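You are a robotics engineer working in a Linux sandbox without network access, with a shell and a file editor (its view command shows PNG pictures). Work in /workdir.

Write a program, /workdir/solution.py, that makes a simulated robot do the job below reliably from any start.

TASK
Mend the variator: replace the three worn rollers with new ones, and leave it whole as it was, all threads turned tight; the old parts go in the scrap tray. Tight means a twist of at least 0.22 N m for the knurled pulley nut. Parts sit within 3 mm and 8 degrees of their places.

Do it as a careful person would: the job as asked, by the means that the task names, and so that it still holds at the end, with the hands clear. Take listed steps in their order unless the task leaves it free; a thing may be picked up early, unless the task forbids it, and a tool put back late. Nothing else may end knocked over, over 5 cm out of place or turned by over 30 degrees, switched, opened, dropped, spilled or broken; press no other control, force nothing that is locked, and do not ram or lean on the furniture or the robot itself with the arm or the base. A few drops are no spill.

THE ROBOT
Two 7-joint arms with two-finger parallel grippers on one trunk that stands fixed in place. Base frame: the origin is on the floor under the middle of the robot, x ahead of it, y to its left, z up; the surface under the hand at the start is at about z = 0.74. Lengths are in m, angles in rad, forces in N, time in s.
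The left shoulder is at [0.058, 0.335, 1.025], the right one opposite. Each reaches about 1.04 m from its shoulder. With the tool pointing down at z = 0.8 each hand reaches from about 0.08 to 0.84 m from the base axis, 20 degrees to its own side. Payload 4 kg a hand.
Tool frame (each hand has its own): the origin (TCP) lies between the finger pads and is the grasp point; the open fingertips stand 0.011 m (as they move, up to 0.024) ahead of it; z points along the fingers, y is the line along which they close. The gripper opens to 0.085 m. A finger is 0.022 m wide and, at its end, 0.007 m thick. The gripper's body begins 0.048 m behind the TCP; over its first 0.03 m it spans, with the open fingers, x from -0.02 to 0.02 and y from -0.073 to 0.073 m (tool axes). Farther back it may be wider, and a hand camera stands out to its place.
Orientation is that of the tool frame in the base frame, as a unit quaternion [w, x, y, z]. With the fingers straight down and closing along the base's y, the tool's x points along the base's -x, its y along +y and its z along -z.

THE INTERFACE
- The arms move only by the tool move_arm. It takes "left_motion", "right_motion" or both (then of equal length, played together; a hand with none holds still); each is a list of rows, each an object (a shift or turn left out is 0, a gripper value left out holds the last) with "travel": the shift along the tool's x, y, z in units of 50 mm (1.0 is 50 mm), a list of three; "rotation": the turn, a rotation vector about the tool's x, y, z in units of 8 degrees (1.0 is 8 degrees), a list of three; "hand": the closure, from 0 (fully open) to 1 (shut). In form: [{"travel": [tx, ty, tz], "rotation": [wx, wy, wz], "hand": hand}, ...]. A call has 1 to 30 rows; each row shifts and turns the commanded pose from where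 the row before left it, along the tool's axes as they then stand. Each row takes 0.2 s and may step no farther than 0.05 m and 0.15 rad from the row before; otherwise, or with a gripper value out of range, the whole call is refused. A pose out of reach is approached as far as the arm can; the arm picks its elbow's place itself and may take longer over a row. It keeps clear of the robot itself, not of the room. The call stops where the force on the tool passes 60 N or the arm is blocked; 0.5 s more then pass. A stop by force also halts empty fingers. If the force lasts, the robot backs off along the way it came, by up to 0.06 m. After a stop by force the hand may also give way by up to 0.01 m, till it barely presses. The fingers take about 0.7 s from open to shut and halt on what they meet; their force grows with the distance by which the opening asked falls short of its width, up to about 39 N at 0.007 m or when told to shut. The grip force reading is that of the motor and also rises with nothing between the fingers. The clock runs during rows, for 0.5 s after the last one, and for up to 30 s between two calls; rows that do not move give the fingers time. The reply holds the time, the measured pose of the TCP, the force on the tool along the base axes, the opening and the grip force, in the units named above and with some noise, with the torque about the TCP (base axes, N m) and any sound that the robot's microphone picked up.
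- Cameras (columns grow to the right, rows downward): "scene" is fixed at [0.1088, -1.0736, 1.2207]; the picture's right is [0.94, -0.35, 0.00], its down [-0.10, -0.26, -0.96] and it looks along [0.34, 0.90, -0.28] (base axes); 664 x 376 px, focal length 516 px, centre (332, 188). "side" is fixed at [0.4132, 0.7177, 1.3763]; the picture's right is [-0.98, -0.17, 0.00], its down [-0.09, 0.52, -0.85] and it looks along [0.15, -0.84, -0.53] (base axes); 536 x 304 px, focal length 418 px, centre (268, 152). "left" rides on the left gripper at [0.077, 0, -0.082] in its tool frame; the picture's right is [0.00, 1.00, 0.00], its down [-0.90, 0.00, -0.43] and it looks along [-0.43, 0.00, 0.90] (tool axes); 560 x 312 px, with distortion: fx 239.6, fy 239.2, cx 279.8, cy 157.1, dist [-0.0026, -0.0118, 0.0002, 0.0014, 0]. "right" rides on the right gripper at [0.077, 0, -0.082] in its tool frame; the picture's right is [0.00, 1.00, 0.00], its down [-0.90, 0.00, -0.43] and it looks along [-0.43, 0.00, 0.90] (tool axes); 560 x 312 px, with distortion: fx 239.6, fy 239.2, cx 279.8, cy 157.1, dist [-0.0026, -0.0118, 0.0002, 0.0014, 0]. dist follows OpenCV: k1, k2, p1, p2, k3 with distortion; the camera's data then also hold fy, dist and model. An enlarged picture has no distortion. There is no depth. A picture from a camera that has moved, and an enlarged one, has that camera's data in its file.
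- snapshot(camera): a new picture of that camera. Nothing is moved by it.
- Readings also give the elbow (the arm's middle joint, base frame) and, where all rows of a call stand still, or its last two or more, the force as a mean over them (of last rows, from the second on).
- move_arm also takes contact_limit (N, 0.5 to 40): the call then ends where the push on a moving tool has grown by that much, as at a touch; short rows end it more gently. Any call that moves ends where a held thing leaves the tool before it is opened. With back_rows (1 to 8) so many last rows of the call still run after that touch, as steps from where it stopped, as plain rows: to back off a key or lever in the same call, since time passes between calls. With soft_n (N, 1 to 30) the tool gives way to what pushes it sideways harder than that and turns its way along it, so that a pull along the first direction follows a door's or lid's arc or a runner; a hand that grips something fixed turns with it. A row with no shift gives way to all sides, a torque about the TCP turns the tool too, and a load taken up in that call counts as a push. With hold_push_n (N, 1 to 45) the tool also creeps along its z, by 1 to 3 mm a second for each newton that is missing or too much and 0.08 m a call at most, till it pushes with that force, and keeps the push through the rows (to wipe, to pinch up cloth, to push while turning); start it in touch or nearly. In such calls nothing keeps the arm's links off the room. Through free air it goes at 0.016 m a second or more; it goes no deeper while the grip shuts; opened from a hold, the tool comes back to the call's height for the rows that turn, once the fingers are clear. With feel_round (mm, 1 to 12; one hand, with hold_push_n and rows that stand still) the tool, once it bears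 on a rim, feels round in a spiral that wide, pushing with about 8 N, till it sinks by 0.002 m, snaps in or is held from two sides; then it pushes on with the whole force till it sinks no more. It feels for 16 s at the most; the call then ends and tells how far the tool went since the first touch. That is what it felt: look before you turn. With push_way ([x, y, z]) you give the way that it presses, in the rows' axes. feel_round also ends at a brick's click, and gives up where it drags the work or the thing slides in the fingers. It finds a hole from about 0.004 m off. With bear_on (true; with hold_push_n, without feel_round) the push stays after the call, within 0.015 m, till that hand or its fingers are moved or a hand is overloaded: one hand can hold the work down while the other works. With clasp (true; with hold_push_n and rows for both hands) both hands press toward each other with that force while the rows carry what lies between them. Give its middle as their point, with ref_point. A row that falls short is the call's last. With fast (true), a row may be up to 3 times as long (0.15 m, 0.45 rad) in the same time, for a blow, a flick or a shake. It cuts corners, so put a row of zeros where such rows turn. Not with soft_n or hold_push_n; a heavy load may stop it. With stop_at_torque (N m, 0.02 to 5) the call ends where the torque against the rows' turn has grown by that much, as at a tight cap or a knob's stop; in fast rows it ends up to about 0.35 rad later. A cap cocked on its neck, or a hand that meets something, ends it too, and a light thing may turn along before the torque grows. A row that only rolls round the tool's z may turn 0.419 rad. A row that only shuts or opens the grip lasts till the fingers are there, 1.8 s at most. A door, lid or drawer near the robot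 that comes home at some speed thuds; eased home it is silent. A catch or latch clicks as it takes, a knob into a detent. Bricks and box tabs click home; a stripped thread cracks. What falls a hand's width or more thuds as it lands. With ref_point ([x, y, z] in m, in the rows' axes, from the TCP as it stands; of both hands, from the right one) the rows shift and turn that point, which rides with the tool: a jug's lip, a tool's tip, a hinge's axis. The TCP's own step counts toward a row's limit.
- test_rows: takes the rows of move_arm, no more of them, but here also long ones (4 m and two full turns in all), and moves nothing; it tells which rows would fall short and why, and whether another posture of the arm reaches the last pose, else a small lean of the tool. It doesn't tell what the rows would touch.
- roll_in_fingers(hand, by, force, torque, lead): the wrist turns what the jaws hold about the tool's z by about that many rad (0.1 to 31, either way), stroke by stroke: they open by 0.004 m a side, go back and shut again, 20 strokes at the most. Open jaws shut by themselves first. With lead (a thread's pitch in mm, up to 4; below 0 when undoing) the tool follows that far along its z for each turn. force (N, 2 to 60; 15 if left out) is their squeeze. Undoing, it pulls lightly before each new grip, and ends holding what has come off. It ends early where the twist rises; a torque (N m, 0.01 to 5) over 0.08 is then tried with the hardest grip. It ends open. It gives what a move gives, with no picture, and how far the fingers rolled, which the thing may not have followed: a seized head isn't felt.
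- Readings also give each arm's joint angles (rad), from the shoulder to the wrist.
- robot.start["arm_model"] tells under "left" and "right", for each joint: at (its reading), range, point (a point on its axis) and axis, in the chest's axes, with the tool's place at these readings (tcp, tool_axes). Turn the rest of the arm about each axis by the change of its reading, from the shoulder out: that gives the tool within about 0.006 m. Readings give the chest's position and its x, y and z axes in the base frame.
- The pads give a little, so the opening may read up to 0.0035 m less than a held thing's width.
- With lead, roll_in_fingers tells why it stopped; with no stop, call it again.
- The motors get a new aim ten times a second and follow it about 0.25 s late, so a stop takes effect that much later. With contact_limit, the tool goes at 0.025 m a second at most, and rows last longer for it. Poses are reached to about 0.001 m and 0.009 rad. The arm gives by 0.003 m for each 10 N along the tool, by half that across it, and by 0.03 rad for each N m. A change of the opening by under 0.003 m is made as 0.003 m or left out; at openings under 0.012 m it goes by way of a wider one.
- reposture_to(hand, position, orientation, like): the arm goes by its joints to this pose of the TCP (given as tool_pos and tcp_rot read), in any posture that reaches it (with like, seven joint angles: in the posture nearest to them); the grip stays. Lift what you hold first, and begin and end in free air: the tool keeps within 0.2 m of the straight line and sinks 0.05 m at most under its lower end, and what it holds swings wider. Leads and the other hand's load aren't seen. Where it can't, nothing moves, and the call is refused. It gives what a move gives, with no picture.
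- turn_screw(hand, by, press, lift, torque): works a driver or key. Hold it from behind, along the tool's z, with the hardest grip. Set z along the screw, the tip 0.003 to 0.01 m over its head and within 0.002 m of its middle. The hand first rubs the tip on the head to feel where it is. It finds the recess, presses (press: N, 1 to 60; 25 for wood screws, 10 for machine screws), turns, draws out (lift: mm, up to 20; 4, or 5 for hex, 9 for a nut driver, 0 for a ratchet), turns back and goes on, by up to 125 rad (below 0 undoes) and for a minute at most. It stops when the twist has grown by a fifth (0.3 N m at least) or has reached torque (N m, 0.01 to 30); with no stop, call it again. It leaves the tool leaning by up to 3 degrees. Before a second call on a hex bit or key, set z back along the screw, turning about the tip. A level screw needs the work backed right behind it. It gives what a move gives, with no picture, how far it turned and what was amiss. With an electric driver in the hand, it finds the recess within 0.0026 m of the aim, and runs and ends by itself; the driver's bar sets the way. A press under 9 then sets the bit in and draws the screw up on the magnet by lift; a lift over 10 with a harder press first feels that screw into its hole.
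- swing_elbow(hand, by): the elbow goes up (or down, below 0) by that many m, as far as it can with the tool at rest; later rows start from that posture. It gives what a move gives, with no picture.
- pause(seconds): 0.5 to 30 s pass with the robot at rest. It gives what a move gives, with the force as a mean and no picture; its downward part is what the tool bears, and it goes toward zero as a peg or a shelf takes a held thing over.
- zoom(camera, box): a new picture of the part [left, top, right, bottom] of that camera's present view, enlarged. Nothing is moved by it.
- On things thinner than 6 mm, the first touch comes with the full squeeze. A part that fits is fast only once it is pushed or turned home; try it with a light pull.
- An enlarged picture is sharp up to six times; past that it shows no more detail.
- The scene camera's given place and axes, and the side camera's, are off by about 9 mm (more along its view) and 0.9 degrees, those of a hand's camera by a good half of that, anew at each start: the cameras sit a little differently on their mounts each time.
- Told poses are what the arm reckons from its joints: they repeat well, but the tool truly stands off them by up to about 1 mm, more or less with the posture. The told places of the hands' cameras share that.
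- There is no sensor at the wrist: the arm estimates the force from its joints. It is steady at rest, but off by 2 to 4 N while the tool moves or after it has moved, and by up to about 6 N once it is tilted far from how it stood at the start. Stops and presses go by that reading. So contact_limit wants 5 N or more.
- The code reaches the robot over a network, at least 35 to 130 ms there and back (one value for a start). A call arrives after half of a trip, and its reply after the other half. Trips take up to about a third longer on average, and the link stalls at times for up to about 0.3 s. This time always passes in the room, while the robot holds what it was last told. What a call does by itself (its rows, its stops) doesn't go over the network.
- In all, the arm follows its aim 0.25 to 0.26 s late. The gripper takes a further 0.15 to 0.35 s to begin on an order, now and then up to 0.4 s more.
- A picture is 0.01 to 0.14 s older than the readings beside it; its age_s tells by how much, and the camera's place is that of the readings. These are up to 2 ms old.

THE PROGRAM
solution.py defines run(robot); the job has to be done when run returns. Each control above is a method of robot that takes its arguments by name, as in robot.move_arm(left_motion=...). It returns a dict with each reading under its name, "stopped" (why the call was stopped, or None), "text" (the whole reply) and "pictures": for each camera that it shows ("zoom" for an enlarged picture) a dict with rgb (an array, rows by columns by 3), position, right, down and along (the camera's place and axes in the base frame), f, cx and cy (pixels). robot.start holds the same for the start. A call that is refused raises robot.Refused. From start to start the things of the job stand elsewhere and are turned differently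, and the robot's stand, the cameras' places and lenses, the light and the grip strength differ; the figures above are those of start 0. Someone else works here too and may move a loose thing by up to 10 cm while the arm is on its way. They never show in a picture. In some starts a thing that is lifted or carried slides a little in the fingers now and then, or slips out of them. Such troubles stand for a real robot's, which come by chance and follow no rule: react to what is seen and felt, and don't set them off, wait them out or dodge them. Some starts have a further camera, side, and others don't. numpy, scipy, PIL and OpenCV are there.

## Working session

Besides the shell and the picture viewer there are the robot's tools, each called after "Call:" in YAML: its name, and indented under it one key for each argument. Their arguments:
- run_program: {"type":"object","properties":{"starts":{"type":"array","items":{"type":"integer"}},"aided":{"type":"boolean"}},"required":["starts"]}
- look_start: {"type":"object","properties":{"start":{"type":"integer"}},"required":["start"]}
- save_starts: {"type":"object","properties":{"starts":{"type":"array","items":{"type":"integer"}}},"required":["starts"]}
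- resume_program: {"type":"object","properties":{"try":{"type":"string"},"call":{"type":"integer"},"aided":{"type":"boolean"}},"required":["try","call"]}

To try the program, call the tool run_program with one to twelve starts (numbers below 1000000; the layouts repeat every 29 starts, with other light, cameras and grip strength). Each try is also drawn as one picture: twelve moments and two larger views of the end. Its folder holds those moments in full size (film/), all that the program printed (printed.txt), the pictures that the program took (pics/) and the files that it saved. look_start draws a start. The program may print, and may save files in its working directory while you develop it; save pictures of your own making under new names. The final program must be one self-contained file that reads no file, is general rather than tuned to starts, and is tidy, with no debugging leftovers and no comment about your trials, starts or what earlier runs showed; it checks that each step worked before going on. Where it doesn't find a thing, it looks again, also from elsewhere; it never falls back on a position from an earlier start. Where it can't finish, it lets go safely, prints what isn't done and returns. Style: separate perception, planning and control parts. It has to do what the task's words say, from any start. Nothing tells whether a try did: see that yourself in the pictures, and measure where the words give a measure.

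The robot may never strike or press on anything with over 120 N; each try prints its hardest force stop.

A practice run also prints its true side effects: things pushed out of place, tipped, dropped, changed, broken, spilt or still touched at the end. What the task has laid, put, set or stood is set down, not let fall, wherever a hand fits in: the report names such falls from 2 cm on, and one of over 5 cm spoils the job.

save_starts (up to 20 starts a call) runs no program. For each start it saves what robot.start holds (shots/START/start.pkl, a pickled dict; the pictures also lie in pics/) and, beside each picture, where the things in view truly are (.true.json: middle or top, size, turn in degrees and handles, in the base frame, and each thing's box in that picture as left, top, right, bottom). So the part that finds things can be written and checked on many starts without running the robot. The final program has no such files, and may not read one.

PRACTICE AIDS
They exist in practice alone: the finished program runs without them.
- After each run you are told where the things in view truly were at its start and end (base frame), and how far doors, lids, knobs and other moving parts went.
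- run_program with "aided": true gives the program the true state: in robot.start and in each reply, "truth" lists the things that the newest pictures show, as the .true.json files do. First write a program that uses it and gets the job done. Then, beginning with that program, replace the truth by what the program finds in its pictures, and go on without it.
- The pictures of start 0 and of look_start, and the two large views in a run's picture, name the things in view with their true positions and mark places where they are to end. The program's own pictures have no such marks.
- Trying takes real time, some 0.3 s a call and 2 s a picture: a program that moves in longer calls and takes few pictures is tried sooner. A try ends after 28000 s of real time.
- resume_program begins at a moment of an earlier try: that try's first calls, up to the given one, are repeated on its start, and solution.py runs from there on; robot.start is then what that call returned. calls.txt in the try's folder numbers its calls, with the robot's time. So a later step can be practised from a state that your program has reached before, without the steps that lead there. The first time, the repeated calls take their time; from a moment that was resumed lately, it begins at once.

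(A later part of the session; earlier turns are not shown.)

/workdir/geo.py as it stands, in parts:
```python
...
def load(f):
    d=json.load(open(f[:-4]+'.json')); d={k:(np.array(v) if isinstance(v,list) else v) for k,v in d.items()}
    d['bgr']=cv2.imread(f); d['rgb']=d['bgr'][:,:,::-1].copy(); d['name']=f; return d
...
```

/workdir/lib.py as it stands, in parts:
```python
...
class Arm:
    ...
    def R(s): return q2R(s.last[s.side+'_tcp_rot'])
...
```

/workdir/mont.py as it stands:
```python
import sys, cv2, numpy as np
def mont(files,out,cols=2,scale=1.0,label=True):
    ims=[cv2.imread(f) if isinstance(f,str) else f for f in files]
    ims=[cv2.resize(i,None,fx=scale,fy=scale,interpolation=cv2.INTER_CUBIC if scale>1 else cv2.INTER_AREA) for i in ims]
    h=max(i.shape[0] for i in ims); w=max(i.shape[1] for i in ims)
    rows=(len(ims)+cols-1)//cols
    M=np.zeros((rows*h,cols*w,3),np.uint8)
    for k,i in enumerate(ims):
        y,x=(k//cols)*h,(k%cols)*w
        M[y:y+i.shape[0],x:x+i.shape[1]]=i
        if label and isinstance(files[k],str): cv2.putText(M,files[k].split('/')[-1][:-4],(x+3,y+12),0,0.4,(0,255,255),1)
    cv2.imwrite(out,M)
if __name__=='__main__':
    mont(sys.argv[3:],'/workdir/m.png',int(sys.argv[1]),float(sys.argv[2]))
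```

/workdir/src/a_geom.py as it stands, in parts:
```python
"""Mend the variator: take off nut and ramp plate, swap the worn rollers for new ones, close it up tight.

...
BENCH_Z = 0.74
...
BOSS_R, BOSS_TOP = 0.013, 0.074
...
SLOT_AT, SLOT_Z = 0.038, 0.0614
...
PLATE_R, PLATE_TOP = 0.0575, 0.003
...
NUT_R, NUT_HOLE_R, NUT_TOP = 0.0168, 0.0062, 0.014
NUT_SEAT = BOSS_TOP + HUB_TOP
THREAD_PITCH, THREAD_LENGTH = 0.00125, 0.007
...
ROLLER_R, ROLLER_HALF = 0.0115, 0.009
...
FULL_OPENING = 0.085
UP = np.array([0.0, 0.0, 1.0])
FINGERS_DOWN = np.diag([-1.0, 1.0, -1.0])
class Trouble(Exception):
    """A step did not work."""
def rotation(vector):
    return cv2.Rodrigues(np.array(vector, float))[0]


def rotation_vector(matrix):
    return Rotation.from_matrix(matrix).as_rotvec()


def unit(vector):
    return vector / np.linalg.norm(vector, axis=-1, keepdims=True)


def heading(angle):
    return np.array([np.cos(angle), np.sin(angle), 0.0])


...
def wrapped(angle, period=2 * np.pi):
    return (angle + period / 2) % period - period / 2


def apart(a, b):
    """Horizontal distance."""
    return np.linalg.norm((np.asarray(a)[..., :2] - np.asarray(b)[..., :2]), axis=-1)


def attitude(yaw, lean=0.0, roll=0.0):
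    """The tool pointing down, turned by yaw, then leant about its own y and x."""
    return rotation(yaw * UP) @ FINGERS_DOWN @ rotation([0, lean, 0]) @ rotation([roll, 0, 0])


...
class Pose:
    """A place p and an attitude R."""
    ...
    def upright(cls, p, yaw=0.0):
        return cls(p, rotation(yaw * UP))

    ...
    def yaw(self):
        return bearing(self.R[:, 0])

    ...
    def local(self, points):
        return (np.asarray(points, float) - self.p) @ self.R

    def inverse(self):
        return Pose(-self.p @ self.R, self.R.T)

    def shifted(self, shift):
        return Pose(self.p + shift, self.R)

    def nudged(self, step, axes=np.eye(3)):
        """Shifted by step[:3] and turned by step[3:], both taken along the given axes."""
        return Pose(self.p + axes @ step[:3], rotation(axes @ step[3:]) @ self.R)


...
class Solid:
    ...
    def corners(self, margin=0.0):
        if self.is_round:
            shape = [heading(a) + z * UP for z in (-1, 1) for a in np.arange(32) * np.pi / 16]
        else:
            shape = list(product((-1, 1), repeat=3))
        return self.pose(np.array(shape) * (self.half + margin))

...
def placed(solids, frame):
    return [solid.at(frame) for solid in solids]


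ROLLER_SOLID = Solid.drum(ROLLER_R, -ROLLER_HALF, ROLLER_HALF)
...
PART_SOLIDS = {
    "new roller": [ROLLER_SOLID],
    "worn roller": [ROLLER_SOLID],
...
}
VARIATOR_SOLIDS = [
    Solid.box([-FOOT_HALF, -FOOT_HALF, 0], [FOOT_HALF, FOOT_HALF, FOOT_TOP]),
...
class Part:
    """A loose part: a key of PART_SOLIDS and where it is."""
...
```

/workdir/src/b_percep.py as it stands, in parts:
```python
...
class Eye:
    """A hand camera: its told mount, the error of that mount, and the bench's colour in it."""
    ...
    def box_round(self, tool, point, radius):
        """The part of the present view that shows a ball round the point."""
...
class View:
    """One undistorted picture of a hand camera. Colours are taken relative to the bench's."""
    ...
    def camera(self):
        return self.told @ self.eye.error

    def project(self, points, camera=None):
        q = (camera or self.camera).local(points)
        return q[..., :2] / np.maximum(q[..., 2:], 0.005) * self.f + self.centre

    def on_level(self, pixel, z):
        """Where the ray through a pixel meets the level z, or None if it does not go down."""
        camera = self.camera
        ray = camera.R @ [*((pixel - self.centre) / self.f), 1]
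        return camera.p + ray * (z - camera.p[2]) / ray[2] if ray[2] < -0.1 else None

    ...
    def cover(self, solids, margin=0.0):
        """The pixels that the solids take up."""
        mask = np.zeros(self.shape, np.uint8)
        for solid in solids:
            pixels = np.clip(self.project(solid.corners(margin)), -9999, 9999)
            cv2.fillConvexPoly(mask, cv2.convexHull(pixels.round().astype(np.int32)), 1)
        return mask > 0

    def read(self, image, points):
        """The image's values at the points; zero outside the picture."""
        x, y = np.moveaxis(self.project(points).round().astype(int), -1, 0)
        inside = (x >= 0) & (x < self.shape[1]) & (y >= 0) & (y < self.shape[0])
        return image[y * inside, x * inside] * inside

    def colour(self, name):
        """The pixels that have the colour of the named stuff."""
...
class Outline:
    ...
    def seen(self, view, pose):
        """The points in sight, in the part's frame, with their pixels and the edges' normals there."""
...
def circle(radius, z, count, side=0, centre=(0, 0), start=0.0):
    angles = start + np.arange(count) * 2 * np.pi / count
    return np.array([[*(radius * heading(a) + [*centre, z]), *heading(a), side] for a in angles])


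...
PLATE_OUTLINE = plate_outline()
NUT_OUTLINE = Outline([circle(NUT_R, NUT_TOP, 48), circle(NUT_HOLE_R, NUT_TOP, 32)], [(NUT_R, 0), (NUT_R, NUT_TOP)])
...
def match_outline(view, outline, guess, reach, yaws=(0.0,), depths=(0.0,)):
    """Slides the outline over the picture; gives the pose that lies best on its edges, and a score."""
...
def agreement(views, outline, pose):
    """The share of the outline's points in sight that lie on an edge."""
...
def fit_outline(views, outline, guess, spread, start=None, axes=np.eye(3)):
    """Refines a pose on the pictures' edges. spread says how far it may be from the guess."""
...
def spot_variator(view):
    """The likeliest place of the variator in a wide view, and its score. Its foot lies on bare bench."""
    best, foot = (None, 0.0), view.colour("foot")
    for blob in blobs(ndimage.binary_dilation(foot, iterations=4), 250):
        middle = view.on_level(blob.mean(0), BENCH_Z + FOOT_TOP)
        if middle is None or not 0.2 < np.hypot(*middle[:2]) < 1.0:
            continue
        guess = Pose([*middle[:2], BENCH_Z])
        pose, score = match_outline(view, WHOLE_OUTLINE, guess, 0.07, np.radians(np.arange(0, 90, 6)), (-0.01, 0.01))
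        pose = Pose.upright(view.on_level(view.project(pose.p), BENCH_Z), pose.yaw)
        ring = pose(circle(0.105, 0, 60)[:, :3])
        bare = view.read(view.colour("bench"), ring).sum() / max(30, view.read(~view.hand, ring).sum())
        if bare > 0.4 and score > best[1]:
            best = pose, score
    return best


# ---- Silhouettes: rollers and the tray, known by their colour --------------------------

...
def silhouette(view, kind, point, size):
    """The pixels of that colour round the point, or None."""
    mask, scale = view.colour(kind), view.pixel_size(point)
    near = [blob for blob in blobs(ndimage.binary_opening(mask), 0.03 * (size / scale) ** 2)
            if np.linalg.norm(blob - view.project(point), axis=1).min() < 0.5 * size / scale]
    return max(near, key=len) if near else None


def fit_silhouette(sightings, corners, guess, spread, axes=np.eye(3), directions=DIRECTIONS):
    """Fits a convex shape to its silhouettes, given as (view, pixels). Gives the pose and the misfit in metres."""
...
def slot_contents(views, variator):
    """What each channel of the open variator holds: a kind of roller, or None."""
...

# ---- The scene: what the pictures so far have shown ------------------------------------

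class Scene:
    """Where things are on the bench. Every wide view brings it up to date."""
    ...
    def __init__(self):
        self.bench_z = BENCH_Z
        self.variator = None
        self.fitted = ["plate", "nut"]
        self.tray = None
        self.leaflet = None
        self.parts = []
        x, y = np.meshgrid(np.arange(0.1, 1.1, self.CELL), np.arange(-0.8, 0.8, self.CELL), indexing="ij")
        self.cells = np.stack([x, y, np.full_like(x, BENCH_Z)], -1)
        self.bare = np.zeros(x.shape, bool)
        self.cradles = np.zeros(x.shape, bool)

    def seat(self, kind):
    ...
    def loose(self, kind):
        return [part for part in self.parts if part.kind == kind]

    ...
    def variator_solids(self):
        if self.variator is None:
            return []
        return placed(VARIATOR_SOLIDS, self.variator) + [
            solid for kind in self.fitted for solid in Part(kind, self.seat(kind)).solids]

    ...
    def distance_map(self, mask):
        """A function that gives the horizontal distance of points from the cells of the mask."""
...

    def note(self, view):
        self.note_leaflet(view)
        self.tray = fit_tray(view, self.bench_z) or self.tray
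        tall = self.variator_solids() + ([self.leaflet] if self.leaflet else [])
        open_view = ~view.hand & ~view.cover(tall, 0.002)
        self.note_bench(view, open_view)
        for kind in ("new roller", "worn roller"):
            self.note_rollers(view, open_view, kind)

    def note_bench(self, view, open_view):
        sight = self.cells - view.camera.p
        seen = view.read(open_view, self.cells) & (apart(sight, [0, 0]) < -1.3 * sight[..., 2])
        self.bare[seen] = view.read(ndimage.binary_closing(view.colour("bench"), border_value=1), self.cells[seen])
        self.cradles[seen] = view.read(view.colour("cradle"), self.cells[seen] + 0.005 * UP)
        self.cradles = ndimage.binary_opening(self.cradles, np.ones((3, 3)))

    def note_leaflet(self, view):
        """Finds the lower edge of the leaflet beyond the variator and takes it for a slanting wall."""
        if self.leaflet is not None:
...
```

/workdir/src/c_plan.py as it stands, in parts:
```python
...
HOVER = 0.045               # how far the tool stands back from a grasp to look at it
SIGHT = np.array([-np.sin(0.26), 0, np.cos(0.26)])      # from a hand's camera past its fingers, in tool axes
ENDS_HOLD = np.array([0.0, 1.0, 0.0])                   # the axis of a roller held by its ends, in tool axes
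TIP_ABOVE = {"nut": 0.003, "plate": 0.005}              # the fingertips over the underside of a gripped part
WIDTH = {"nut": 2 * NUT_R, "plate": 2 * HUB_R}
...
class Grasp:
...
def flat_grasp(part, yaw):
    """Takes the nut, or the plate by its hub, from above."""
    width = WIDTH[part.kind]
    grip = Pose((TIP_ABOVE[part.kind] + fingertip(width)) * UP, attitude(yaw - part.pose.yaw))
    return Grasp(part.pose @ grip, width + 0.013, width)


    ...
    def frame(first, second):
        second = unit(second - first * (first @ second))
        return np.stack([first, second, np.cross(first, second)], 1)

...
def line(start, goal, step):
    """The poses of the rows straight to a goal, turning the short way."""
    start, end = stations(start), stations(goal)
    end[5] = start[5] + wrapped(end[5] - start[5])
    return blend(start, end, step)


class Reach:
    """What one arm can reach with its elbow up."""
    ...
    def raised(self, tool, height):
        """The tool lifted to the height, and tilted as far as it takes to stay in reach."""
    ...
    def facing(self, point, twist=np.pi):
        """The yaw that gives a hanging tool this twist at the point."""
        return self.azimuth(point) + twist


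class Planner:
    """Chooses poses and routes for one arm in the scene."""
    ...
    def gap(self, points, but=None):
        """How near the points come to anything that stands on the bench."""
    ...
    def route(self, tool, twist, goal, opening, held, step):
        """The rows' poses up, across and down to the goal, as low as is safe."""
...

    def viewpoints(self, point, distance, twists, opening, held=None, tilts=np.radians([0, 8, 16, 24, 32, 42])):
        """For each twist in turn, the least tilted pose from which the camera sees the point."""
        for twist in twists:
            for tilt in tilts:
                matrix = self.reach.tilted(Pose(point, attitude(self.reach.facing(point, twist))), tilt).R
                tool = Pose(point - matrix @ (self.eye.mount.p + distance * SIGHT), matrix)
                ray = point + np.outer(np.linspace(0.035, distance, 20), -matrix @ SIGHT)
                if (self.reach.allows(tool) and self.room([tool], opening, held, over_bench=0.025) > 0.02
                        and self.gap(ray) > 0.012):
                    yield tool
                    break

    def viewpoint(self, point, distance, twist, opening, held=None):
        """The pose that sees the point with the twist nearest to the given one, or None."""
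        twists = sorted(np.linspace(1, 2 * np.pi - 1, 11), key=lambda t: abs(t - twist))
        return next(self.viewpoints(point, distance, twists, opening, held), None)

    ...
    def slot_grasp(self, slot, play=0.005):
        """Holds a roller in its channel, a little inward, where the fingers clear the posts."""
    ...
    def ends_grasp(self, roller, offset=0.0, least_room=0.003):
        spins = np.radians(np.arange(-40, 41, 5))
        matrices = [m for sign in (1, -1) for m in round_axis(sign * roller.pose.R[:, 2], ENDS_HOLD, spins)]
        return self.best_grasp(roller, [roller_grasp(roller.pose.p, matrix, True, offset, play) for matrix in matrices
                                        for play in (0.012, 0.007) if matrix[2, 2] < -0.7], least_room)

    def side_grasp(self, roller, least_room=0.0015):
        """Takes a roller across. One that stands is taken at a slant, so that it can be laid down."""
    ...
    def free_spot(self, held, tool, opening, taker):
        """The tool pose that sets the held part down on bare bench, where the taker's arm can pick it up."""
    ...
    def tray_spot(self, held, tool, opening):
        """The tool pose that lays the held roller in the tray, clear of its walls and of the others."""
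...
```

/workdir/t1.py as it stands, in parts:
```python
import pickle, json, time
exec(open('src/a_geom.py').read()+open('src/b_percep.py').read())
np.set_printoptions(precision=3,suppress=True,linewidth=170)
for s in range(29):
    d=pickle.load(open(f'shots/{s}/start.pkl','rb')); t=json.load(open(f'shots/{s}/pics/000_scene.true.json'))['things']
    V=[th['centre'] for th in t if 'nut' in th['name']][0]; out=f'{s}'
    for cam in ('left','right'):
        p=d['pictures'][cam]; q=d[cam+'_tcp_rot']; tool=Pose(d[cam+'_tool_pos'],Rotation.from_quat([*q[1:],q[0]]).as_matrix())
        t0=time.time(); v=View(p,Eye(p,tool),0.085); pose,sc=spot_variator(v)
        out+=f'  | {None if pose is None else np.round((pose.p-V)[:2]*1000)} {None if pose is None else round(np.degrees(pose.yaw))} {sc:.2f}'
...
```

```bash
cd /workdir; cat > src/d_control.py <<'E'
# ======================================================================================
# Control: moving, gripping and looking with one hand
# ======================================================================================

BRISK, LADEN, CAREFUL, CREEP = 0.04, 0.025, 0.008, 0.0015       # lengths of a row
TOUCH = 7.0


class Hand:
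    """One arm with its gripper and its camera. held is the part in the fingers, placed in the tool frame."""

    def __init__(self, robot, side, scene):
        self.robot, self.side, self.readings = robot, side, robot.start
        model = robot.start["arm_model"][side]
        self.roll_sense = np.sign(np.dot(model["axis"][6], model["tool_axes"][2]))
        self.eye = Eye(robot.start["pictures"][side], self.tool)
        self.reach = Reach(model, Pose(robot.start["chest position"], np.array(robot.start["chest axes"]).T))
        self.plan = Planner(scene, self.reach, self.eye)
        self.held = None
        self.held_width = 0.0

    @property
    def tool(self):
        w, x, y, z = self.readings[self.side + "_tcp_rot"]
        return Pose(self.readings[self.side + "_tool_pos"], Rotation.from_quat([x, y, z, w]).as_matrix())

    @property
    def opening(self):
        return self.readings[self.side + "_grip_width"]

    @property
    def twist(self):
        return np.pi - self.roll_sense * self.readings[self.side + "_joint angles"][6]

    def send(self, rows, **options):
        """One call to the arm. Gives the reason if it was stopped."""
        self.readings = self.robot.move_arm(**{self.side + "_motion": rows}, **options)
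        stopped = self.readings["stopped"]
        if self.held and stopped:
            self.readings = self.robot.pause(seconds=0.5)
        if self.held and self.opening < self.held_width - 0.006:
            kind, self.held = self.held.kind, None
            raise Trouble(f"the {kind} slipped out of the fingers")
        return stopped

    def play(self, poses, **options):
        """Runs through the poses. Tells whether a touch that was asked for ended the move."""
        for first in range(0, len(poses), 30):
            chunk = [self.tool] + poses[first:first + 30]
            steps = [before.inverse() @ pose for before, pose in zip(chunk, chunk[1:])]
            stopped = self.send([{"travel": (step.p / 0.05).tolist(),
                                  "rotation": (rotation_vector(step.R) / np.radians(8)).tolist()} for step in steps],
                                **options)
            if stopped and "contact_limit" in options:
                return True
            miss = self.tool.inverse() @ chunk[-1]
            if stopped or np.linalg.norm(miss.p) > 0.008 or np.linalg.norm(rotation_vector(miss.R)) > 0.02:
                raise Trouble(f"the {self.side} arm did not get there ({stopped or 'out of reach'})")
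        return False

    def travel(self, goal):
        """Goes to the goal over everything that is in the way."""
        self.play(self.plan.route(self.tool, self.twist, goal, self.opening, self.held, LADEN if self.held else BRISK))

    def slide(self, goal, step=CAREFUL):
        self.play(line(self.tool, goal, step) + [goal])

    def back_off(self, distance=HOVER):
        self.slide(self.tool.shifted(-distance * self.tool.R[:, 2]))

    def arrive(self, goal, within=0.0003):
        """Comes down on the goal exactly. The joints stick, so each correction takes a new run-up."""
        behind = goal.shifted(-0.006 * goal.R[:, 2])
        for _ in range(4):
            self.play(line(self.tool, behind, CAREFUL) + [behind] + line(behind, goal, 0.003))
            if np.linalg.norm(goal.local(self.tool.p)[:2]) < within:
                break

    def touch(self, goal, step=CREEP):
        """Creeps toward the goal till it is there or bears on something. A first stop is tried once more."""
        way = unit(goal.p - self.tool.p)
        for _ in range(4):
            before = self.tool
            rest = before.shifted(way * ((goal.p - before.p) @ way))
            if not self.play(line(before, rest, step), contact_limit=TOUCH):
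                return False
            if np.linalg.norm(self.tool.p - before.p) < 0.001:
                break
        return True

    def open(self, opening):
        self.held = None
        if abs(opening - self.opening) > 0.001:
            self.send([{"hand": max(0.0, 1 - opening / FULL_OPENING)}, {}])

    def grip(self, part, width):
        """Shuts the fingers on the part, which must have that width."""
        self.send([{"hand": 1.0}, {}, {}])
        if abs(self.opening - width) > 0.004:
            self.open(width + 0.006)
            raise Trouble(f"the fingers missed the {part.kind}")
        self.hold(part)

    def hold(self, part):
        self.held, self.held_width = Part(part.kind, self.tool.inverse() @ part.pose), self.opening

    def spin(self, angle, torque):
        """Turns the nut on its thread with the fingers. Gives the reason if it ended early."""
        self.readings = self.robot.roll_in_fingers(hand=self.side, by=angle, force=25, torque=torque,
                                                   lead=float(np.sign(angle) * THREAD_PITCH * 1000))
        return self.readings["stopped"] or ""

    def look(self, point=None, radius=None, at_load=False):
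        """A view of everything, or an enlarged one of the ball round a point."""
        box = [0, 0, *self.eye.size.tolist()] if point is None else self.eye.box_round(self.tool, point, radius)
        view = View(self.robot.zoom(camera=self.side, box=box)["pictures"]["zoom"], self.eye, self.opening)
        if self.held and not at_load:
            view.hand |= view.cover(placed(self.held.solids, view.tool), 0.004)
        return view

E
cat > src/e_job.py <<'E'
# ======================================================================================
# The job
# ======================================================================================

TIGHTENING_TORQUE = 0.4
LOOK_DISTANCE, SURVEY_DISTANCE = 0.19, 0.34


class Job:
    """The steps of the repair. One hand, the nearer, does the work; the other fetches what is out of its reach."""

    def __init__(self, robot):
        self.robot = robot
        self.scene = Scene()
        self.hands = [Hand(robot, side, self.scene) for side in ("left", "right")]
        self.hand = self.helper = None
        self.channels = None
        self.nut_seat_z = None
        self.plate_yaw = 0.0

    # ---- Finding things

    def find_variator(self):
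        scene = self.scene
        for shift in ([0, 0, 0], [0.1, 0, 0], [0, 0.12, 0], [-0.15, 0, 0.03]):
            sightings = []
            for hand, sign in zip(self.hands, (1, -1)):
                if any(shift):
                    hand.slide(hand.reach.raised(hand.tool.shifted(np.multiply(shift, [1, sign, 1])), 0), BRISK)
                view = hand.look()
                sightings.append((*spot_variator(view), view))
            scene.variator, score, view = max(sightings, key=lambda sighting: sighting[1])
            if score > 0.3:
                scene.note_leaflet(view)
                self.hand, self.helper = sorted(self.hands, key=lambda h: apart(h.reach.shoulder, scene.variator.p))
                self.rest(self.helper)
                scene.variator = self.calibrate(self.hand)
                return
        raise Trouble("the variator is not in sight")

    def rest(self, hand):
        """Takes a hand up and out of the way, to its own side."""
        side = np.sign(hand.reach.shoulder[1])
        point = hand.reach.shoulder + [0.4, side * 0.14, 0]
        hand.travel(Pose(point, attitude(hand.reach.facing(point, np.clip(hand.twist, 1.2, 2 * np.pi - 1.2)))))

    def calibrate(self, hand):
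        """Looks at the variator from several sides to learn how the camera sits. Gives the variator's pose."""
        scene, views, sightings = self.scene, [], []
        guess, twists = scene.variator, np.linspace(1.1, 2 * np.pi - 1.1, 3)[::1 if hand.twist < np.pi else -1]
        for distance, stands, tilts in ((0.3, twists[:2], (0.35, 0.5, 0.7)), (LOOK_DISTANCE, twists[::-1], TILTS)):
            for pose in hand.plan.viewpoints(guess(BOSS_TOP * UP), distance, stands, hand.opening, None, tilts, 0.06):
                hand.travel(pose)
                views.append(hand.look(guess(0.05 * UP), 0.105))
                sightings.append(sight_variator(views[-1], scene.outline(), guess))
                guess = Pose.upright([*sightings[-1].p[:2], BENCH_Z], sightings[-1].yaw)
        if len(views) < 3:
            raise Trouble("the variator cannot be seen from enough sides")
        pose, share = calibrate(views, scene.outline(), sightings)
        if share < 0.4:
            raise Trouble("the variator does not look as it should")
        hand.eye.calibrated = True
        return pose

    def inspect(self, hand, point, distance=LOOK_DISTANCE):
        """Brings the camera over the point and notes what it shows."""
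        pose = hand.plan.viewpoint(point, distance, hand.twist, hand.opening, hand.held)
        if pose is None:
            raise Trouble("a place cannot be looked at")
        hand.travel(pose)
        view = hand.look()
        self.scene.note(view)
        return view

    def search(self, near, found, thorough=0.0):
        """Looks over the bench outward from a point, at least as far as thorough, till found(view) says so."""
        scene, hand = self.scene, self.hand
        scene.seen[:] = False
        x, y = np.meshgrid(np.arange(0.3, 0.86, 0.08), np.arange(-0.48, 0.5, 0.08))
        points = np.stack([x.ravel(), y.ravel(), np.full(x.size, scene.bench_z)], 1)
        done = False
        for point in sorted(points, key=lambda p: apart(p, near)):
            if done and apart(point, near) > thorough:
                break
            if scene.unseen(point) and hand.plan.viewpoint(point, SURVEY_DISTANCE, np.pi, hand.opening, hand.held):
                done = found(self.inspect(hand, point, SURVEY_DISTANCE)) or done
        return done

    def survey(self):
        scene = self.scene
        scene.bench_z, scene.leaflet = scene.variator.p[2], None
        if not self.search(scene.variator.p, lambda _: scene.tray and len(self.spare_rollers()) >= 3, 0.24):
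            raise Trouble("the tray and three new rollers are not all in sight")

    def spare_rollers(self):
        return self.scene.loose("new roller")

    def two_views(self, hand, point, radius):
        """Enlarged views of a point from two sides."""
        views = []
        for _ in range(2):
            twist = hand.twist + len(views) * np.copysign(1.7, np.pi - hand.twist)
            pose = hand.plan.viewpoint(point, LOOK_DISTANCE, twist, hand.opening, hand.held)
            if pose is None:
                raise Trouble("a place cannot be looked at")
            hand.travel(pose)
            views.append(hand.look(point, radius))
        return views

    def measure(self, hand, part):
        """Finds exactly how a loose part lies."""
        self.inspect(hand, part.pose.p)
        if part in self.scene.parts:
            pose = locate(part, self.two_views(hand, part.pose.p, SIZE[part.kind] + 0.02), self.scene.bench_z)
            if pose is not None:
                part.pose = pose
                return
            self.scene.parts.remove(part)
        raise Trouble(f"the {part.kind} is not where it was")

    def sight_in(self, point, radius):
        """The variator's pose as the camera shows it from here: the arm's errors differ from place to place."""
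        scene = self.scene
        view = self.hand.look(point, radius)
        pose = fit_outline([view], scene.outline(), scene.variator, [0.001, 0.001, 0, 0, 0, 0.002])
        if agreement([view], scene.outline(), pose) < 0.4:
            raise Trouble("the variator does not look as it should")
        return pose

    # ---- Taking and putting

    def take(self, hand, part, choose):
        """Picks a loose part up with the grasp that choose(part) gives, after a last look from over it."""
        grasp = choose(part)
        hand.open(grasp.opening)
        hand.travel(grasp.hover)
        pose = locate_again(part, hand.look(part.pose.p, SIZE[part.kind] + 0.012))
        if pose is None:
            raise Trouble(f"the {part.kind} has been moved")
        shift = Pose.upright(pose.p, turn_between(part, pose)) @ Pose(-part.pose.p)
        part.pose, tool = shift @ part.pose, shift @ grasp.tool
        hand.arrive(tool.shifted(-0.026 * tool.R[:, 2]), 0.0006)
        if hand.touch(tool, 0.003) and np.linalg.norm(hand.tool.p - tool.p) > 0.002:
            raise Trouble(f"the fingers met something over the {part.kind}")
        hand.grip(part, grasp.width)
        self.scene.parts.remove(part)
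        hand.slide(hand.tool.shifted(0.03 * UP))

    def check_hold(self, hand):
        """Looks at how the part sits in the fingers. Gives how far it has slid."""
        held = hand.held
        view = hand.look(hand.tool(held.pose.p), SIZE[held.kind] + 0.008, at_load=True)
        pose = locate_held(held, view)
        if pose is None:
            raise Trouble(f"the {held.kind} sits askew in the fingers")
        slid, held.pose = np.linalg.norm(pose.p - held.pose.p), pose
        return slid

    def put_down(self, hand, choose):
        """Sets the held part down at the tool pose that choose() gives, after a look at that place."""
        pose = choose()
        for _ in range(3):
            self.inspect(hand, pose(hand.held.pose.p), 0.24)
            self.check_hold(hand)
            pose, before = choose(), pose
            if apart(pose.p, before.p) < 0.05:
                break
        hand.travel(pose.shifted(0.03 * UP))
        hand.slide(pose.shifted(0.012 * UP))
        hand.touch(pose.shifted(-0.004 * UP))
        part = Part(hand.held.kind, hand.tool @ hand.held.pose)
        self.scene.parts.append(part)
        hand.open(hand.opening + 0.009)
        hand.back_off()

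    def put_aside(self, hand):
        self.put_down(hand, lambda: hand.plan.free_spot(hand.held, hand.tool, hand.opening + 0.009, self.hand.reach))

    def insert(self, goal, entry, slack, nudges):
        """Lowers the held part home. If it lands on an edge, it is lifted and tried a little to the side."""
        hand = self.hand
        for nudge in nudges:
            aim = goal.nudged(np.array(nudge, float), goal.R)
            hand.arrive(aim.shifted(entry * UP))
            hand.touch(hand.tool.shifted((goal.p[2] - 0.002 - hand.tool.p[2]) * UP))
            if hand.tool.p[2] - goal.p[2] < slack:
                return
        hand.back_off()
        raise Trouble(f"the {hand.held.kind} does not go in")

    # ---- Nut and plate

    def over_axis(self, kind):
        """The grasp on the seated nut or plate."""
        seat = self.scene.seat(kind)
        return flat_grasp(Part(kind, seat), self.hand.reach.facing(seat.p))

    def hover_over_nut(self):
        """Brings the open hand over the nut on its stud. Gives the nut."""
        hand, scene = self.hand, self.scene
        grasp = self.over_axis("nut")
        hand.open(grasp.opening)
        hand.travel(grasp.hover)
        pose = nut_on_stud(hand.look(scene.seat("nut").p, 0.035), scene.seat("nut"))
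        if pose is None:
            raise Trouble("the nut is not on its stud")
        return Part("nut", pose)

    def spin_nut(self, nut, angle, torque):
        hand = self.hand
        hand.arrive(flat_grasp(nut, hand.tool.yaw + np.pi).tool)
        return hand.spin(angle, torque)

    def remove_nut(self):
        hand, scene = self.hand, self.scene
        hand.travel(self.over_axis("nut").hover)
        scene.variator = self.sight_in(scene.seat("plate").p, 0.075)
        self.nut_seat_z = self.hover_over_nut().pose.p[2]
        for _ in range(8):
            if "come off" in self.spin_nut(self.hover_over_nut(), -18, 1.0):
                break
            hand.back_off(0.02)
        else:
            raise Trouble("the nut does not come off")
        scene.fitted.remove("nut")
        seat = scene.seat("nut")
        hand.hold(Part("nut", nut_on_stud(hand.look(seat(0.015 * UP), 0.035), seat) or seat.shifted(0.013 * UP)))
        hand.back_off(0.025)
        self.put_aside(hand)

    def remove_plate(self):
        hand, scene = self.hand, self.scene
        grasp = self.over_axis("plate")
        hand.open(grasp.opening)
        hand.travel(grasp.hover)
        hand.arrive(grasp.tool.shifted(0.016 * UP))
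        hand.touch(grasp.tool, 0.003)
        hand.grip(Part("plate", scene.seat("plate")), grasp.width)
        scene.fitted.remove("plate")
        if hand.touch(hand.tool.shifted(0.045 * UP), 0.004):
            raise Trouble("the plate sticks")
        self.put_aside(hand)

    def fetch_flat(self, kind, yaw):
        hand = self.hand
        part = self.scene.loose(kind)[0]
        hand.open(WIDTH[kind] + 0.013)
        self.measure(hand, part)
        self.take(hand, part, lambda p: flat_grasp(p, yaw(p)))

    def refit_plate(self):
        hand, scene = self.hand, self.scene
        seat, grasp = scene.seat("plate"), self.over_axis("plate")
        self.fetch_flat("plate", lambda plate: hand.reach.facing(seat.p) + wrapped(plate.pose.yaw - seat.yaw))
        hand.travel(grasp.hover)
        self.check_hold(hand)
        self.insert(seat @ hand.held.pose.inverse(), 0.034, 0.002, PLATE_NUDGES)
        hand.open(grasp.opening)
        hand.back_off()
        scene.fitted.append("plate")
        self.sight_in(seat.p, 0.075)

    def refit_nut(self):
        hand, scene = self.hand, self.scene
        grasp = self.over_axis("nut")
        self.fetch_flat("nut", lambda nut: hand.reach.facing(nut.pose.p))
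        hand.travel(grasp.hover)
        self.check_hold(hand)
        start = Pose.upright(scene.seat("nut")(THREAD_LENGTH * UP), (hand.tool @ hand.held.pose).yaw)
        self.insert(start @ hand.held.pose.inverse(), 0.009, 0.0025, NUT_NUDGES)
        hand.open(grasp.opening)
        hand.back_off(0.02)
        scene.fitted.append("nut")

    def tighten_nut(self):
        hand, tight = self.hand, False
        for _ in range(9):
            nut = self.hover_over_nut()
            if tight and nut.pose.p[2] < self.nut_seat_z + 0.0008:
                return
            tight = "torque" in self.spin_nut(nut, 18, TIGHTENING_TORQUE)
            hand.back_off(0.02)
        raise Trouble("the nut does not run down tight")

    # ---- Rollers

    def look_in_channels(self):
        scene = self.scene
        self.channels = slot_contents(self.two_views(self.hand, scene.variator(SLOT_Z * UP), 0.07), scene.variator)

    def over_channel(self, index):
        """Brings the hand over a channel. Gives the roller's place there, as seen from here, and the grasp."""
        hand, scene = self.hand, self.scene
        hand.travel(hand.plan.slot_grasp(scene.slot(index)).hover)
        slot = self.sight_in(scene.slot(index).p, 0.045) @ scene.variator.inverse() @ scene.slot(index)
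        return slot, hand.plan.slot_grasp(slot)

    def scrap_roller(self, index):
        hand, scene = self.hand, self.scene
        hand.open(hand.plan.slot_grasp(scene.slot(index)).opening)
        slot, grasp = self.over_channel(index)
        hand.arrive(grasp.tool.shifted(-0.024 * grasp.tool.R[:, 2]))
        hand.touch(grasp.tool, 0.002)
        hand.grip(Part("worn roller", slot), grasp.width)
        hand.slide(hand.tool.shifted(HOVER * UP))
        self.channels[index] = None
        self.put_down(hand, lambda: hand.plan.tray_spot(hand.held, hand.tool, hand.opening + 0.009))

    def make_ready(self, roller):
        """Moves a roller that cannot be taken by its ends to a free spot, with whichever hand reaches it."""
        def any_grasp(hand):
            grasps = [hand.plan.ends_grasp(roller), hand.plan.side_grasp(roller)]
            return min(filter(None, grasps), key=lambda grasp: grasp.tool.tilt, default=None)

        able = [(any_grasp(hand), hand) for hand in (self.hand, self.helper)]
        able = [(grasp.tool.tilt + 0.5 * (hand is self.helper), hand) for grasp, hand in able if grasp]
        if not able:
            raise Trouble("a roller cannot be gripped")
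        hand = min(able, key=lambda choice: choice[0])[1]
        if hand is self.helper:
            self.rest(self.hand)
            hand.open(0.035)
            if not hand.eye.calibrated:
                self.calibrate(hand)
            self.measure(hand, roller)
        self.take(hand, roller, lambda _: any_grasp(hand))
        self.put_aside(hand)
        if hand is self.helper:
            self.rest(hand)

    def fit_roller(self, index):
        hand, scene = self.hand, self.scene
        grasp = hand.plan.slot_grasp(scene.slot(index))
        offset = grasp.tool.local(scene.slot(index).p)[0]
        roller = min(self.spare_rollers(), key=lambda part: apart(part.pose.p, hand.reach.shoulder))
        hand.open(0.03)
        self.measure(hand, roller)
        if hand.plan.ends_grasp(roller, offset) is None:
            self.make_ready(roller)
            return
        self.take(hand, roller, lambda part: hand.plan.ends_grasp(part, offset))
        slot, grasp = self.over_channel(index)
        self.check_hold(hand)
        self.insert(Pose(slot.p - grasp.tool.R @ hand.held.pose.p, grasp.tool.R), 0.013, 0.004, ROLLER_NUDGES)
        hand.open(grasp.opening)
        hand.back_off()
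        self.channels[index] = "new roller"

    def run(self):
        self.find_variator()
        self.hand.open(0.045)
        self.survey()
        self.remove_nut()
        self.remove_plate()
        self.look_in_channels()
        while "worn roller" in self.channels:
            self.scrap_roller(self.channels.index("worn roller"))
        while None in self.channels:
            self.fit_roller(self.channels.index(None))
        self.look_in_channels()
        self.refit_plate()
        self.refit_nut()
        self.tighten_nut()
        self.rest(self.hand)


PLATE_NUDGES = [[x, y, 0, 0, 0, turn] for x, y, turn in
                [(0, 0, 0), (0, 0, 0.015), (0, 0, -0.015), (0.001, 0, 0), (-0.001, 0, 0), (0, 0, 0.035), (0, 0, -0.035),
                 (0.002, 0, 0), (-0.002, 0, 0)]]
NUT_NUDGES = [[0] * 6] + [[*radius * heading(angle), 0, 0, 0] for radius, count in ((0.0013, 6), (0.0026, 10))
                          for angle in np.arange(count) * 2 * np.pi / count]
ROLLER_NUDGES = [[0, y, 0, 0, 0, 0] for y in (0, 0.0008, -0.0008, 0.0016, -0.0016)]


def run(robot):
    Job(robot).run()
E
python3 - <<'E'
import re
p='/workdir/src/a_geom.py'; s=open(p).read()
s=s.replace('''def attitude(yaw, lean=0.0, roll=0.0):
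    """The tool pointing down, turned by yaw, then leant about its own y and x."""
    return rotation(yaw * UP) @ FINGERS_DOWN @ rotation([0, lean, 0]) @ rotation([roll, 0, 0])
''','''def attitude(yaw):
    """The tool pointing down, turned by yaw."""
    return rotation(yaw * UP) @ FINGERS_DOWN
''')
s=s.replace('''VARIATOR_SOLIDS = [''','''SIZE = {"new roller": 0.015, "worn roller": 0.015, "nut": NUT_R, "plate": PLATE_R}
VARIATOR_SOLIDS = [''')
open(p,'w').write(s)

p='/workdir/src/c_plan.py'; s=open(p).read()
s=s.replace('''    def viewpoints(self, point, distance, twists, opening, held=None, tilts=np.radians([0, 8, 16, 24, 32, 42])):
        """For each twist in turn, the least tilted pose from which the camera sees the point."""''','''    def viewpoints(self, point, distance, twists, opening, held=None, tilts=TILTS, depth=0.035):
        """For each twist in turn, the least tilted pose from which the camera sees to that depth round the point."""''')
s=s.replace("np.linspace(0.035, distance, 20)","np.linspace(depth, distance, 20)")
s=s.replace('''ENDS_HOLD =''','''TILTS = np.radians([0, 8, 16, 24, 32, 42])
ENDS_HOLD =''',1)
open(p,'w').write(s)

p='/workdir/src/b_percep.py'; s=open(p).read()
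old=s[s.index('        ring = pose(circle(0.105'):s.index('# ---- Silhouettes')]
new='''        ring, round_it = pose(circle(0.105, 0, 60)[:, :3]), ~view.hand & ~view.cover(placed(VARIATOR_SOLIDS, pose), 0.01)
        bare, paper = (view.read(view.colour(stuff) & round_it, ring).sum() for stuff in ("bench", "paper"))
        if bare > 12 and paper < 0.2 * bare and score > best[1]:
            best = pose, score
    return best


def sight_variator(view, outline, guess):
    """The variator's pose as one near picture shows it, even if the camera's mount is off."""
    yaws = [quarter * np.pi / 2 + turn for quarter in range(4) for turn in (-0.08, -0.04, 0, 0.04, 0.08)]
    pose, _ = match_outline(view, outline, guess, 0.04, yaws, np.linspace(-0.024, 0.024, 7))
    pose = fit_outline([view], outline, pose, [0.01, 0.01, 0.01, 0.02, 0.02, 0.03])
    return max((Pose(pose.p, pose.R @ rotation(quarter * np.pi / 2 * UP)) for quarter in range(4)),
               key=lambda turned: agreement([view], outline, turned))


def nut_on_stud(view, seat):
    """The nut's pose on the stud, which leaves only its height open; None if it is not there."""
    poses = [fit_outline([view], NUT_OUTLINE, seat.shifted(rise * UP), [0.0001, 0.0001, 0.003, 0, 0, 0])
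             for rise in np.arange(0, 0.018, 0.002)]
    pose = max(poses, key=lambda p: agreement([view], NUT_OUTLINE, p))
    return Pose([*seat.p[:2], pose.p[2]], seat.R) if agreement([view], NUT_OUTLINE, pose) > 0.4 else None


'''
s=s.replace(old,new)
s=s.replace('''# ---- The scene: what''','''# ---- Any part: on the bench and in the fingers -----------------------------------------

FLAT_OUTLINES = {"nut": NUT_OUTLINE, "plate": PLATE_OUTLINE}


def locate(part, views, bench_z):
    """The pose of a loose part near its last place, or None."""
    if part.kind in FLAT_OUTLINES:
        outline = FLAT_OUTLINES[part.kind]
        yaws = np.radians(np.arange(-60, 60, 3)) if part.kind == "plate" else [0.0]
        pose, _ = match_outline(views[0], outline, Pose.upright(part.pose.p, part.pose.yaw), 0.015, yaws)
        pose = Pose.upright(views[0].on_level(views[0].project(pose.p), part.pose.p[2]), pose.yaw)
        pose = fit_outline(views, outline, pose, [0.003, 0.003, 0.002, 0, 0, 0.05 * (part.kind == "plate")])
        return pose if agreement(views, outline, pose) > 0.5 else None
    sightings = [(view, silhouette(view, part.kind, part.pose.p, 2 * ROLLER_R)) for view in views]
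    if any(pixels is None for _, pixels in sightings):
        return None
    point = np.array([*part.pose.p[:2], bench_z + ROLLER_R])
    (free, least), (on_bench, misfit) = fit_roller(sightings, point, 0.01), fit_roller(sightings, point, 0)
    return None if least > 0.0012 else on_bench if misfit < least + 0.0002 else free


def locate_again(part, view):
    """The pose of a part that should not have moved, or None if it has."""
    spread = [0.002, 0.002, 0, 0, 0, 0 if part.kind == "nut" or "roller" in part.kind and part.pose.tilt < 0.5 else 0.03]
    if part.kind in FLAT_OUTLINES:
        pose = fit_outline([view], FLAT_OUTLINES[part.kind], part.pose, spread)
        return pose if agreement([view], FLAT_OUTLINES[part.kind], pose) > 0.5 else None
    pixels = silhouette(view, part.kind, part.pose.p, 2 * ROLLER_R)
    if pixels is None:
        return None
    pose, misfit = fit_silhouette([(view, pixels)], ROLLER_SOLID.corners(), part.pose, spread)
    return pose if misfit < 0.0012 and apart(pose.p, part.pose.p) < 0.003 else None


def turn_between(part, pose):
    return rotation_vector(pose.R @ part.pose.R.T)[2]


def locate_held(held, view):
    """The pose of a held part in the tool frame, or None. It can slide and swing only between the pads."""
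    guess = view.tool @ held.pose
    if held.kind in FLAT_OUTLINES:
        outline = FLAT_OUTLINES[held.kind]
        spread = [0.002, 0.0005, 0.002, 0.003, 0.03, 0.02 * (held.kind == "plate")]
        pose = fit_outline([view], outline, guess, spread, axes=view.tool.R)
        return view.tool.inverse() @ pose if agreement([view], outline, pose) > 0.4 else None
    pixels = silhouette(view, held.kind, guess.p, 2 * ROLLER_R)
    if pixels is None:
        return None
    pose, _ = fit_silhouette([(view, pixels)], ROLLER_SOLID.corners(), guess, [0.002, 0, 0.002, 0, 0, 0], view.tool.R,
                             np.array([[0.0, 1.0], [0.0, -1.0]]))
    return view.tool.inverse() @ pose


# ---- The scene: what''')
s=s.replace('''        self.cradles = np.zeros(x.shape, bool)
''','''        self.seen = np.zeros(x.shape, bool)
        self.cradles = np.zeros(x.shape, bool)
        self.to_cradles = self.distance_map(self.cradles)
''')
s=s.replace('''    def note(self, view):''','''    def unseen(self, point):
        """Whether some of the open bench round the point has not been in view."""
        cells = self.cells[~self.seen & (apart(self.cells, point) < 0.055)]
        for solid in self.variator_solids()[:1] + ([self.leaflet] if self.leaflet else []):
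            cells = cells[solid.gap(cells) > 0.012]
        return len(cells) * self.CELL ** 2 > 0.0006

    def note(self, view):''')
s=s.replace('''        self.cradles = ndimage.binary_opening(self.cradles, np.ones((3, 3)))
''','''        self.cradles = ndimage.binary_opening(self.cradles, np.ones((3, 3)))
        self.to_cradles = self.distance_map(self.cradles)
        self.seen |= seen
''')
open(p,'w').write(s)
E
cat > build.sh <<'E'
#!/bin/bash
cd /workdir
out=${2:-solution.py}
{ cat src/a_geom.py; echo; cat src/b_percep.py; echo; cat src/c_plan.py; echo; echo; cat src/d_control.py; echo; cat src/e_job.py; if [ "$1" = dev ]; then echo; echo; cat src/z_dev.py; fi; } > $out
python3 -m py_compile $out
E
chmod +x build.sh
cat > src/z_dev.py <<'E'
# ---- development tracing ----
import pickle as _pickle, time as _time, traceback as _tb, functools as _ft
np.set_printoptions(precision=4, suppress=True, linewidth=200)
STOP_AFTER = None
_S = {"t": 0.0, "depth": 0, "truth": {}, "n": 0, "job": None, "views": []}


def _fmt(x):
    if isinstance(x, Pose):
        return f"P({x.p[0]:.4f},{x.p[1]:.4f},{x.p[2]:.4f}|y{np.degrees(x.yaw):.1f} zaxis{np.round(x.R[:, 2], 3)})"
    if isinstance(x, Part):
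        return f"{x.kind}:{_fmt(x.pose)}"
    if isinstance(x, Hand):
        return x.side
    if isinstance(x, Grasp):
        return f"G({_fmt(x.tool)} o{x.opening:.3f} w{x.width:.3f})"
    if isinstance(x, View):
        return f"V{getattr(x, 'number', '?')}"
    if isinstance(x, (float, np.floating)):
        return f"{x:.4f}"
    if isinstance(x, (list, tuple)):
        return "[" + ", ".join(_fmt(v) for v in x[:6]) + "]"
    if callable(x) or isinstance(x, (Job, Planner, Outline)):
        return "."
    return str(x)


def _log(*a):
    print(f"{_S['t']:7.1f} #{_S['n']:<4d}" + "  " * _S["depth"], *a)


def _trace(owner, name, enter=True, after=None):
    fn = owner[name] if isinstance(owner, dict) else getattr(owner, name)

    @_ft.wraps(fn)
    def wrapper(*a, **k):
        args = " ".join(s for s in map(_fmt, a) if s != ".")
        if enter:
            _log(name, args)
        _S["depth"] += 1
        t0 = _time.process_time()
        try:
            out = fn(*a, **k)
        except Trouble as e:
            if not getattr(e, "logged", False):
                _log("!! TROUBLE", name, e)
                e.logged = True
            raise
        finally:
            _S["depth"] -= 1
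        if not enter:
            _log(name, args, "->", _fmt(out), after(out, *a) if after else "", f"({_time.process_time() - t0:.1f}s)")
        elif out is not None or after:
            _log(name, "->", _fmt(out), after(out, *a) if after else "")
        if name == STOP_AFTER:
            raise SystemExit
        return out
    if isinstance(owner, dict):
        owner[name] = wrapper
    else:
        setattr(owner, name, wrapper)


_TRUE = {"new roller": "blue roller", "worn roller": "worn roller", "nut": "knurled pulley nut", "plate": "ramp plate"}


def _true(kind, p):
    c = [t for t in _S["truth"].get(_TRUE[kind], [])]
    if not c:
        return ""
    t = min(c, key=lambda t: np.linalg.norm(np.array(t["centre"]) - p))
    dz = {"nut": 0.007, "plate": 0.0085}.get(kind, 0)
    return f"TRUE err_mm {np.round((p + dz * UP - t['centre']) * 1000, 1)} yaw {t['yaw']} tilt {t['tilt']}"


class _Spy:
    def __init__(self, robot):
        self._r = robot

    def __getattr__(self, name):
        a = getattr(self._r, name)
        if name in ("start", "Refused") or not callable(a):
            return a

        def call(**k):
            r = a(**k)
            _S["n"] += 1
            _S["t"] = r.get("time", _S["t"])
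            if "truth" in r:
                _S["truth"] = {}
                for t in r["truth"]:
                    if "centre" in t:
                        _S["truth"].setdefault(t["name"], []).append(t)
            extra = [l for l in r["text"].split("\n") if name != "zoom"
                     and not l.startswith(("left_", "right_", "chest", "time", "truth")) and "as much as was asked" not in l]
            if extra:
                _log("  >>", name, extra)
            if name == "zoom":
                _S["last_pic"] = r["pictures"]["zoom"]
            return r
        return call


_look = Hand.look


def _look2(self, *a, **k):
    v = _look(self, *a, **k)
    v.number = _S["n"]
    _S["views"].append(dict(n=_S["n"], side=self.side, opening=self.opening, held=self.held and (self.held.kind, self.held.pose.p, self.held.pose.R),
                            error=(self.eye.error.p, self.eye.error.R), cal=self.eye.calibrated, truth=_S["truth"]))
    return v


Hand.look = _look2
_h = lambda out, h, *a: f"at {_fmt(h.tool)} tw{h.twist:.2f}/{h.reach.twist(h.tool):.2f} o{h.opening:.4f} F{h.readings[h.side + '_contact_force']}"
for _n in [n for n in vars(Job) if not n.startswith("_") and n not in ("run", "spare_rollers", "over_axis")]:
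    _trace(Job, _n)
_trace(Hand, "travel", False, _h)
_trace(Hand, "arrive", False, lambda o, h, g, *a: f"err_mm {np.round(g.local(h.tool.p) * 1000, 1)}")
for _n in ("touch", "grip", "spin"):
    _trace(Hand, _n, False, _h)
_G = globals()
_trace(_G, "spot_variator", False)
_trace(_G, "sight_variator", False, lambda o, v, ol, g: f"agree {agreement([v], ol, o):.2f}")
_trace(_G, "calibrate", False, lambda o, vs, ol, ss: f"eye {vs[0].eye.error.p * 1000} {rotation_vector(vs[0].eye.error.R)} " + _true("nut", o[0].p + NUT_SEAT * UP))
_trace(_G, "nut_on_stud", False, lambda o, v, s: f"agree {agreement([v], NUT_OUTLINE, o):.2f} " + _true("nut", o.p) if o else "")
_trace(_G, "locate", False, lambda o, p, *a: _true(p.kind, o.p) if o else "")
_trace(_G, "locate_again", False, lambda o, p, *a: _true(p.kind, o.p) if o else "")
_trace(_G, "locate_held", False, lambda o, p, v: _true(p.kind, v.tool(o.p)) if o else "")
_trace(_G, "slot_contents", False)
_trace(Scene, "note", False, lambda o, s, v: f"tray {_fmt(s.tray)} leaflet {s.leaflet and _fmt(s.leaflet.pose(-s.leaflet.half * [1, 0, 1]))} " + " ".join(f"{p.kind[0:3]}{np.round(p.pose.p[:2], 3)}" for p in s.parts))
_run, _init = run, Job.__init__


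def _init2(self, robot):
    _init(self, robot)
    _S["job"] = self


Job.__init__ = _init2


def run(robot):
    try:
        _run(_Spy(robot))
        _log("END")
    except SystemExit:
        _log("STOPPED EARLY")
    except Exception:
        _log("CRASH", _tb.format_exc())
    job = _S["job"]
    s = job.scene
    cv2.imwrite("map.png", np.stack([s.bare, s.seen, s.cradles], -1).astype(np.uint8) * 255)
    _pickle.dump(dict(views=_S["views"], eyes={h.side: dict(mount=(h.eye.mount.p, h.eye.mount.R), colour=h.eye.bench_colour, f=h.eye.f, centre=h.eye.centre, size=h.eye.size) for h in job.hands},
                      variator=s.variator and (s.variator.p, s.variator.R)), open("views.pkl", "wb"))
    for _ in range(12):
        print(".")
E
./build.sh dev && python3 t1.py
```

```text
0  | [2. 6.] 6 0.44  | [11.  4.] 0 0.40
1  | [267.  70.] 78 0.50  | [6. 6.] 0 0.45
2  | [10. -1.] 0 0.42  | [ 10. -10.] 0 0.43
3  | [7. 4.] 0 0.41  | [ 283. -174.] 6 0.44
4  | [  7. -16.] 0 0.41  | [ 255. -171.] 0 0.53
5  | [13. -4.] 0 0.46  | [ 294. -100.] 0 0.48
6  | [2. 1.] 0 0.38  | [11. -2.] 0 0.38
7  | [ 9. -9.] 0 0.41  | [15. -1.] 0 0.38
8  | [7. 4.] 0 0.42  | [ 299. -188.] 0 0.51
9  | [ 4. -5.] 0 0.45  | [ 7. -8.] 0 0.40
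10  | [ 9. -1.] 0 0.40  | [15.  2.] 0 0.48
11  | [-9. -1.] 0 0.38  | [ 9. -3.] 0 0.26
12  | [7. 0.] 0 0.45  | [16.  8.] 0 0.44
13  | [ 4. -2.] 0 0.41  | [ 5. -9.] 0 0.32
14  | [  7. -15.] 0 0.39  | [5. 3.] 0 0.47
15  | [ 1. -3.] 0 0.41  | [  4. -13.] 0 0.35
16  | [12.  1.] 0 0.39  | [  4. -14.] 0 0.35
17  | [ 6. -0.] 0 0.42  | [9. 9.] 0 0.35
18  | [ 9. -2.] 0 0.40  | [ 292. -157.] 6 0.52
19  | [3. 2.] 0 0.37  | None None 0.00
20  | [10.  3.] 0 0.46  | [7. 6.] 0 0.41
21  | [10.  9.] 0 0.40  | [11.  3.] 0 0.41
22  | [  7. -10.] 0 0.44  | [-0.  1.] 0 0.40
23  | [-1. -6.] 0 0.41  | [-6.  2.] 0 0.39
24  | [-6.  5.] 0 0.41  | [ 8. -8.] 0 0.39
25  | [11. -6.] 0 0.43  | [10.  4.] 0 0.39
26  | [ 5. -5.] 0 0.38  | [  1. -24.] 0 0.38
27  | [16. -8.] 0 0.43  | [ 8. -4.] 0 0.35
28  | [ 6. -6.] 0 0.36  | None None 0.00
```

```bash
cd /workdir; cat > t2.py <<'E'
import pickle, json, time
from mont import mont
exec(open('src/a_geom.py').read()+open('src/b_percep.py').read())
ims=[]
for s,cam in ((1,'left'),(3,'right'),(4,'right'),(19,'right'),(28,'right'),(18,'right')):
    d=pickle.load(open(f'shots/{s}/start.pkl','rb'))
    p=d['pictures'][cam]; q=d[cam+'_tcp_rot']; tool=Pose(d[cam+'_tool_pos'],Rotation.from_quat([*q[1:],q[0]]).as_matrix())
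    v=View(p,Eye(p,tool),0.085)
    m=np.stack([v.colour('foot'),v.colour('paper'),v.colour('bench')],-1).astype(np.uint8)*255
    ims+= [p['rgb'][...,::-1].copy(), m]
    b=v.light>0.45
    print(s, v.eye.bench_colour, np.percentile(v.red[b],[10,50,90]), np.percentile(v.blue[b],[10,50,90]), np.percentile(v.light[b],[10,50,90]))
mont(ims,'m.png',4,0.7)
E
python3 t2.py
```

```text
1 [134.24 111.48  83.08] [-0.16907626 -0.1630649  -0.15619484] [0.17191136 0.18355834 0.19123012] [0.52659881 0.64784992 0.67050588]
3 [104.68  88.48  73.28] [-0.16503409 -0.15791646 -0.11999765] [0.02648222 0.15370274 0.16163945] [0.46574402 0.67075586 0.73976952]
4 [153.08 121.48  91.4 ] [-0.19321355 -0.1773296  -0.12214389] [0.03523591 0.16619676 0.17550946] [0.46866979 0.6529091  0.71338938]
19 [158.   123.12  89.84] [-0.18304558 -0.17532754 -0.13320708] [0.04840494 0.17029744 0.17903748] [0.45868198 0.59986371 0.65714066]
28 [119.96 101.    75.8 ] [-0.15637016 -0.12442037 -0.11318022] [0.02605516 0.0412609  0.16891575] [0.45901439 0.51721966 0.7011084 ]
18 [137.32 112.4   87.  ] [-0.17737675 -0.16661093 -0.15823697] [0.13301624 0.16629344 0.17478963] [0.49013193 0.73941946 0.79849975]
```

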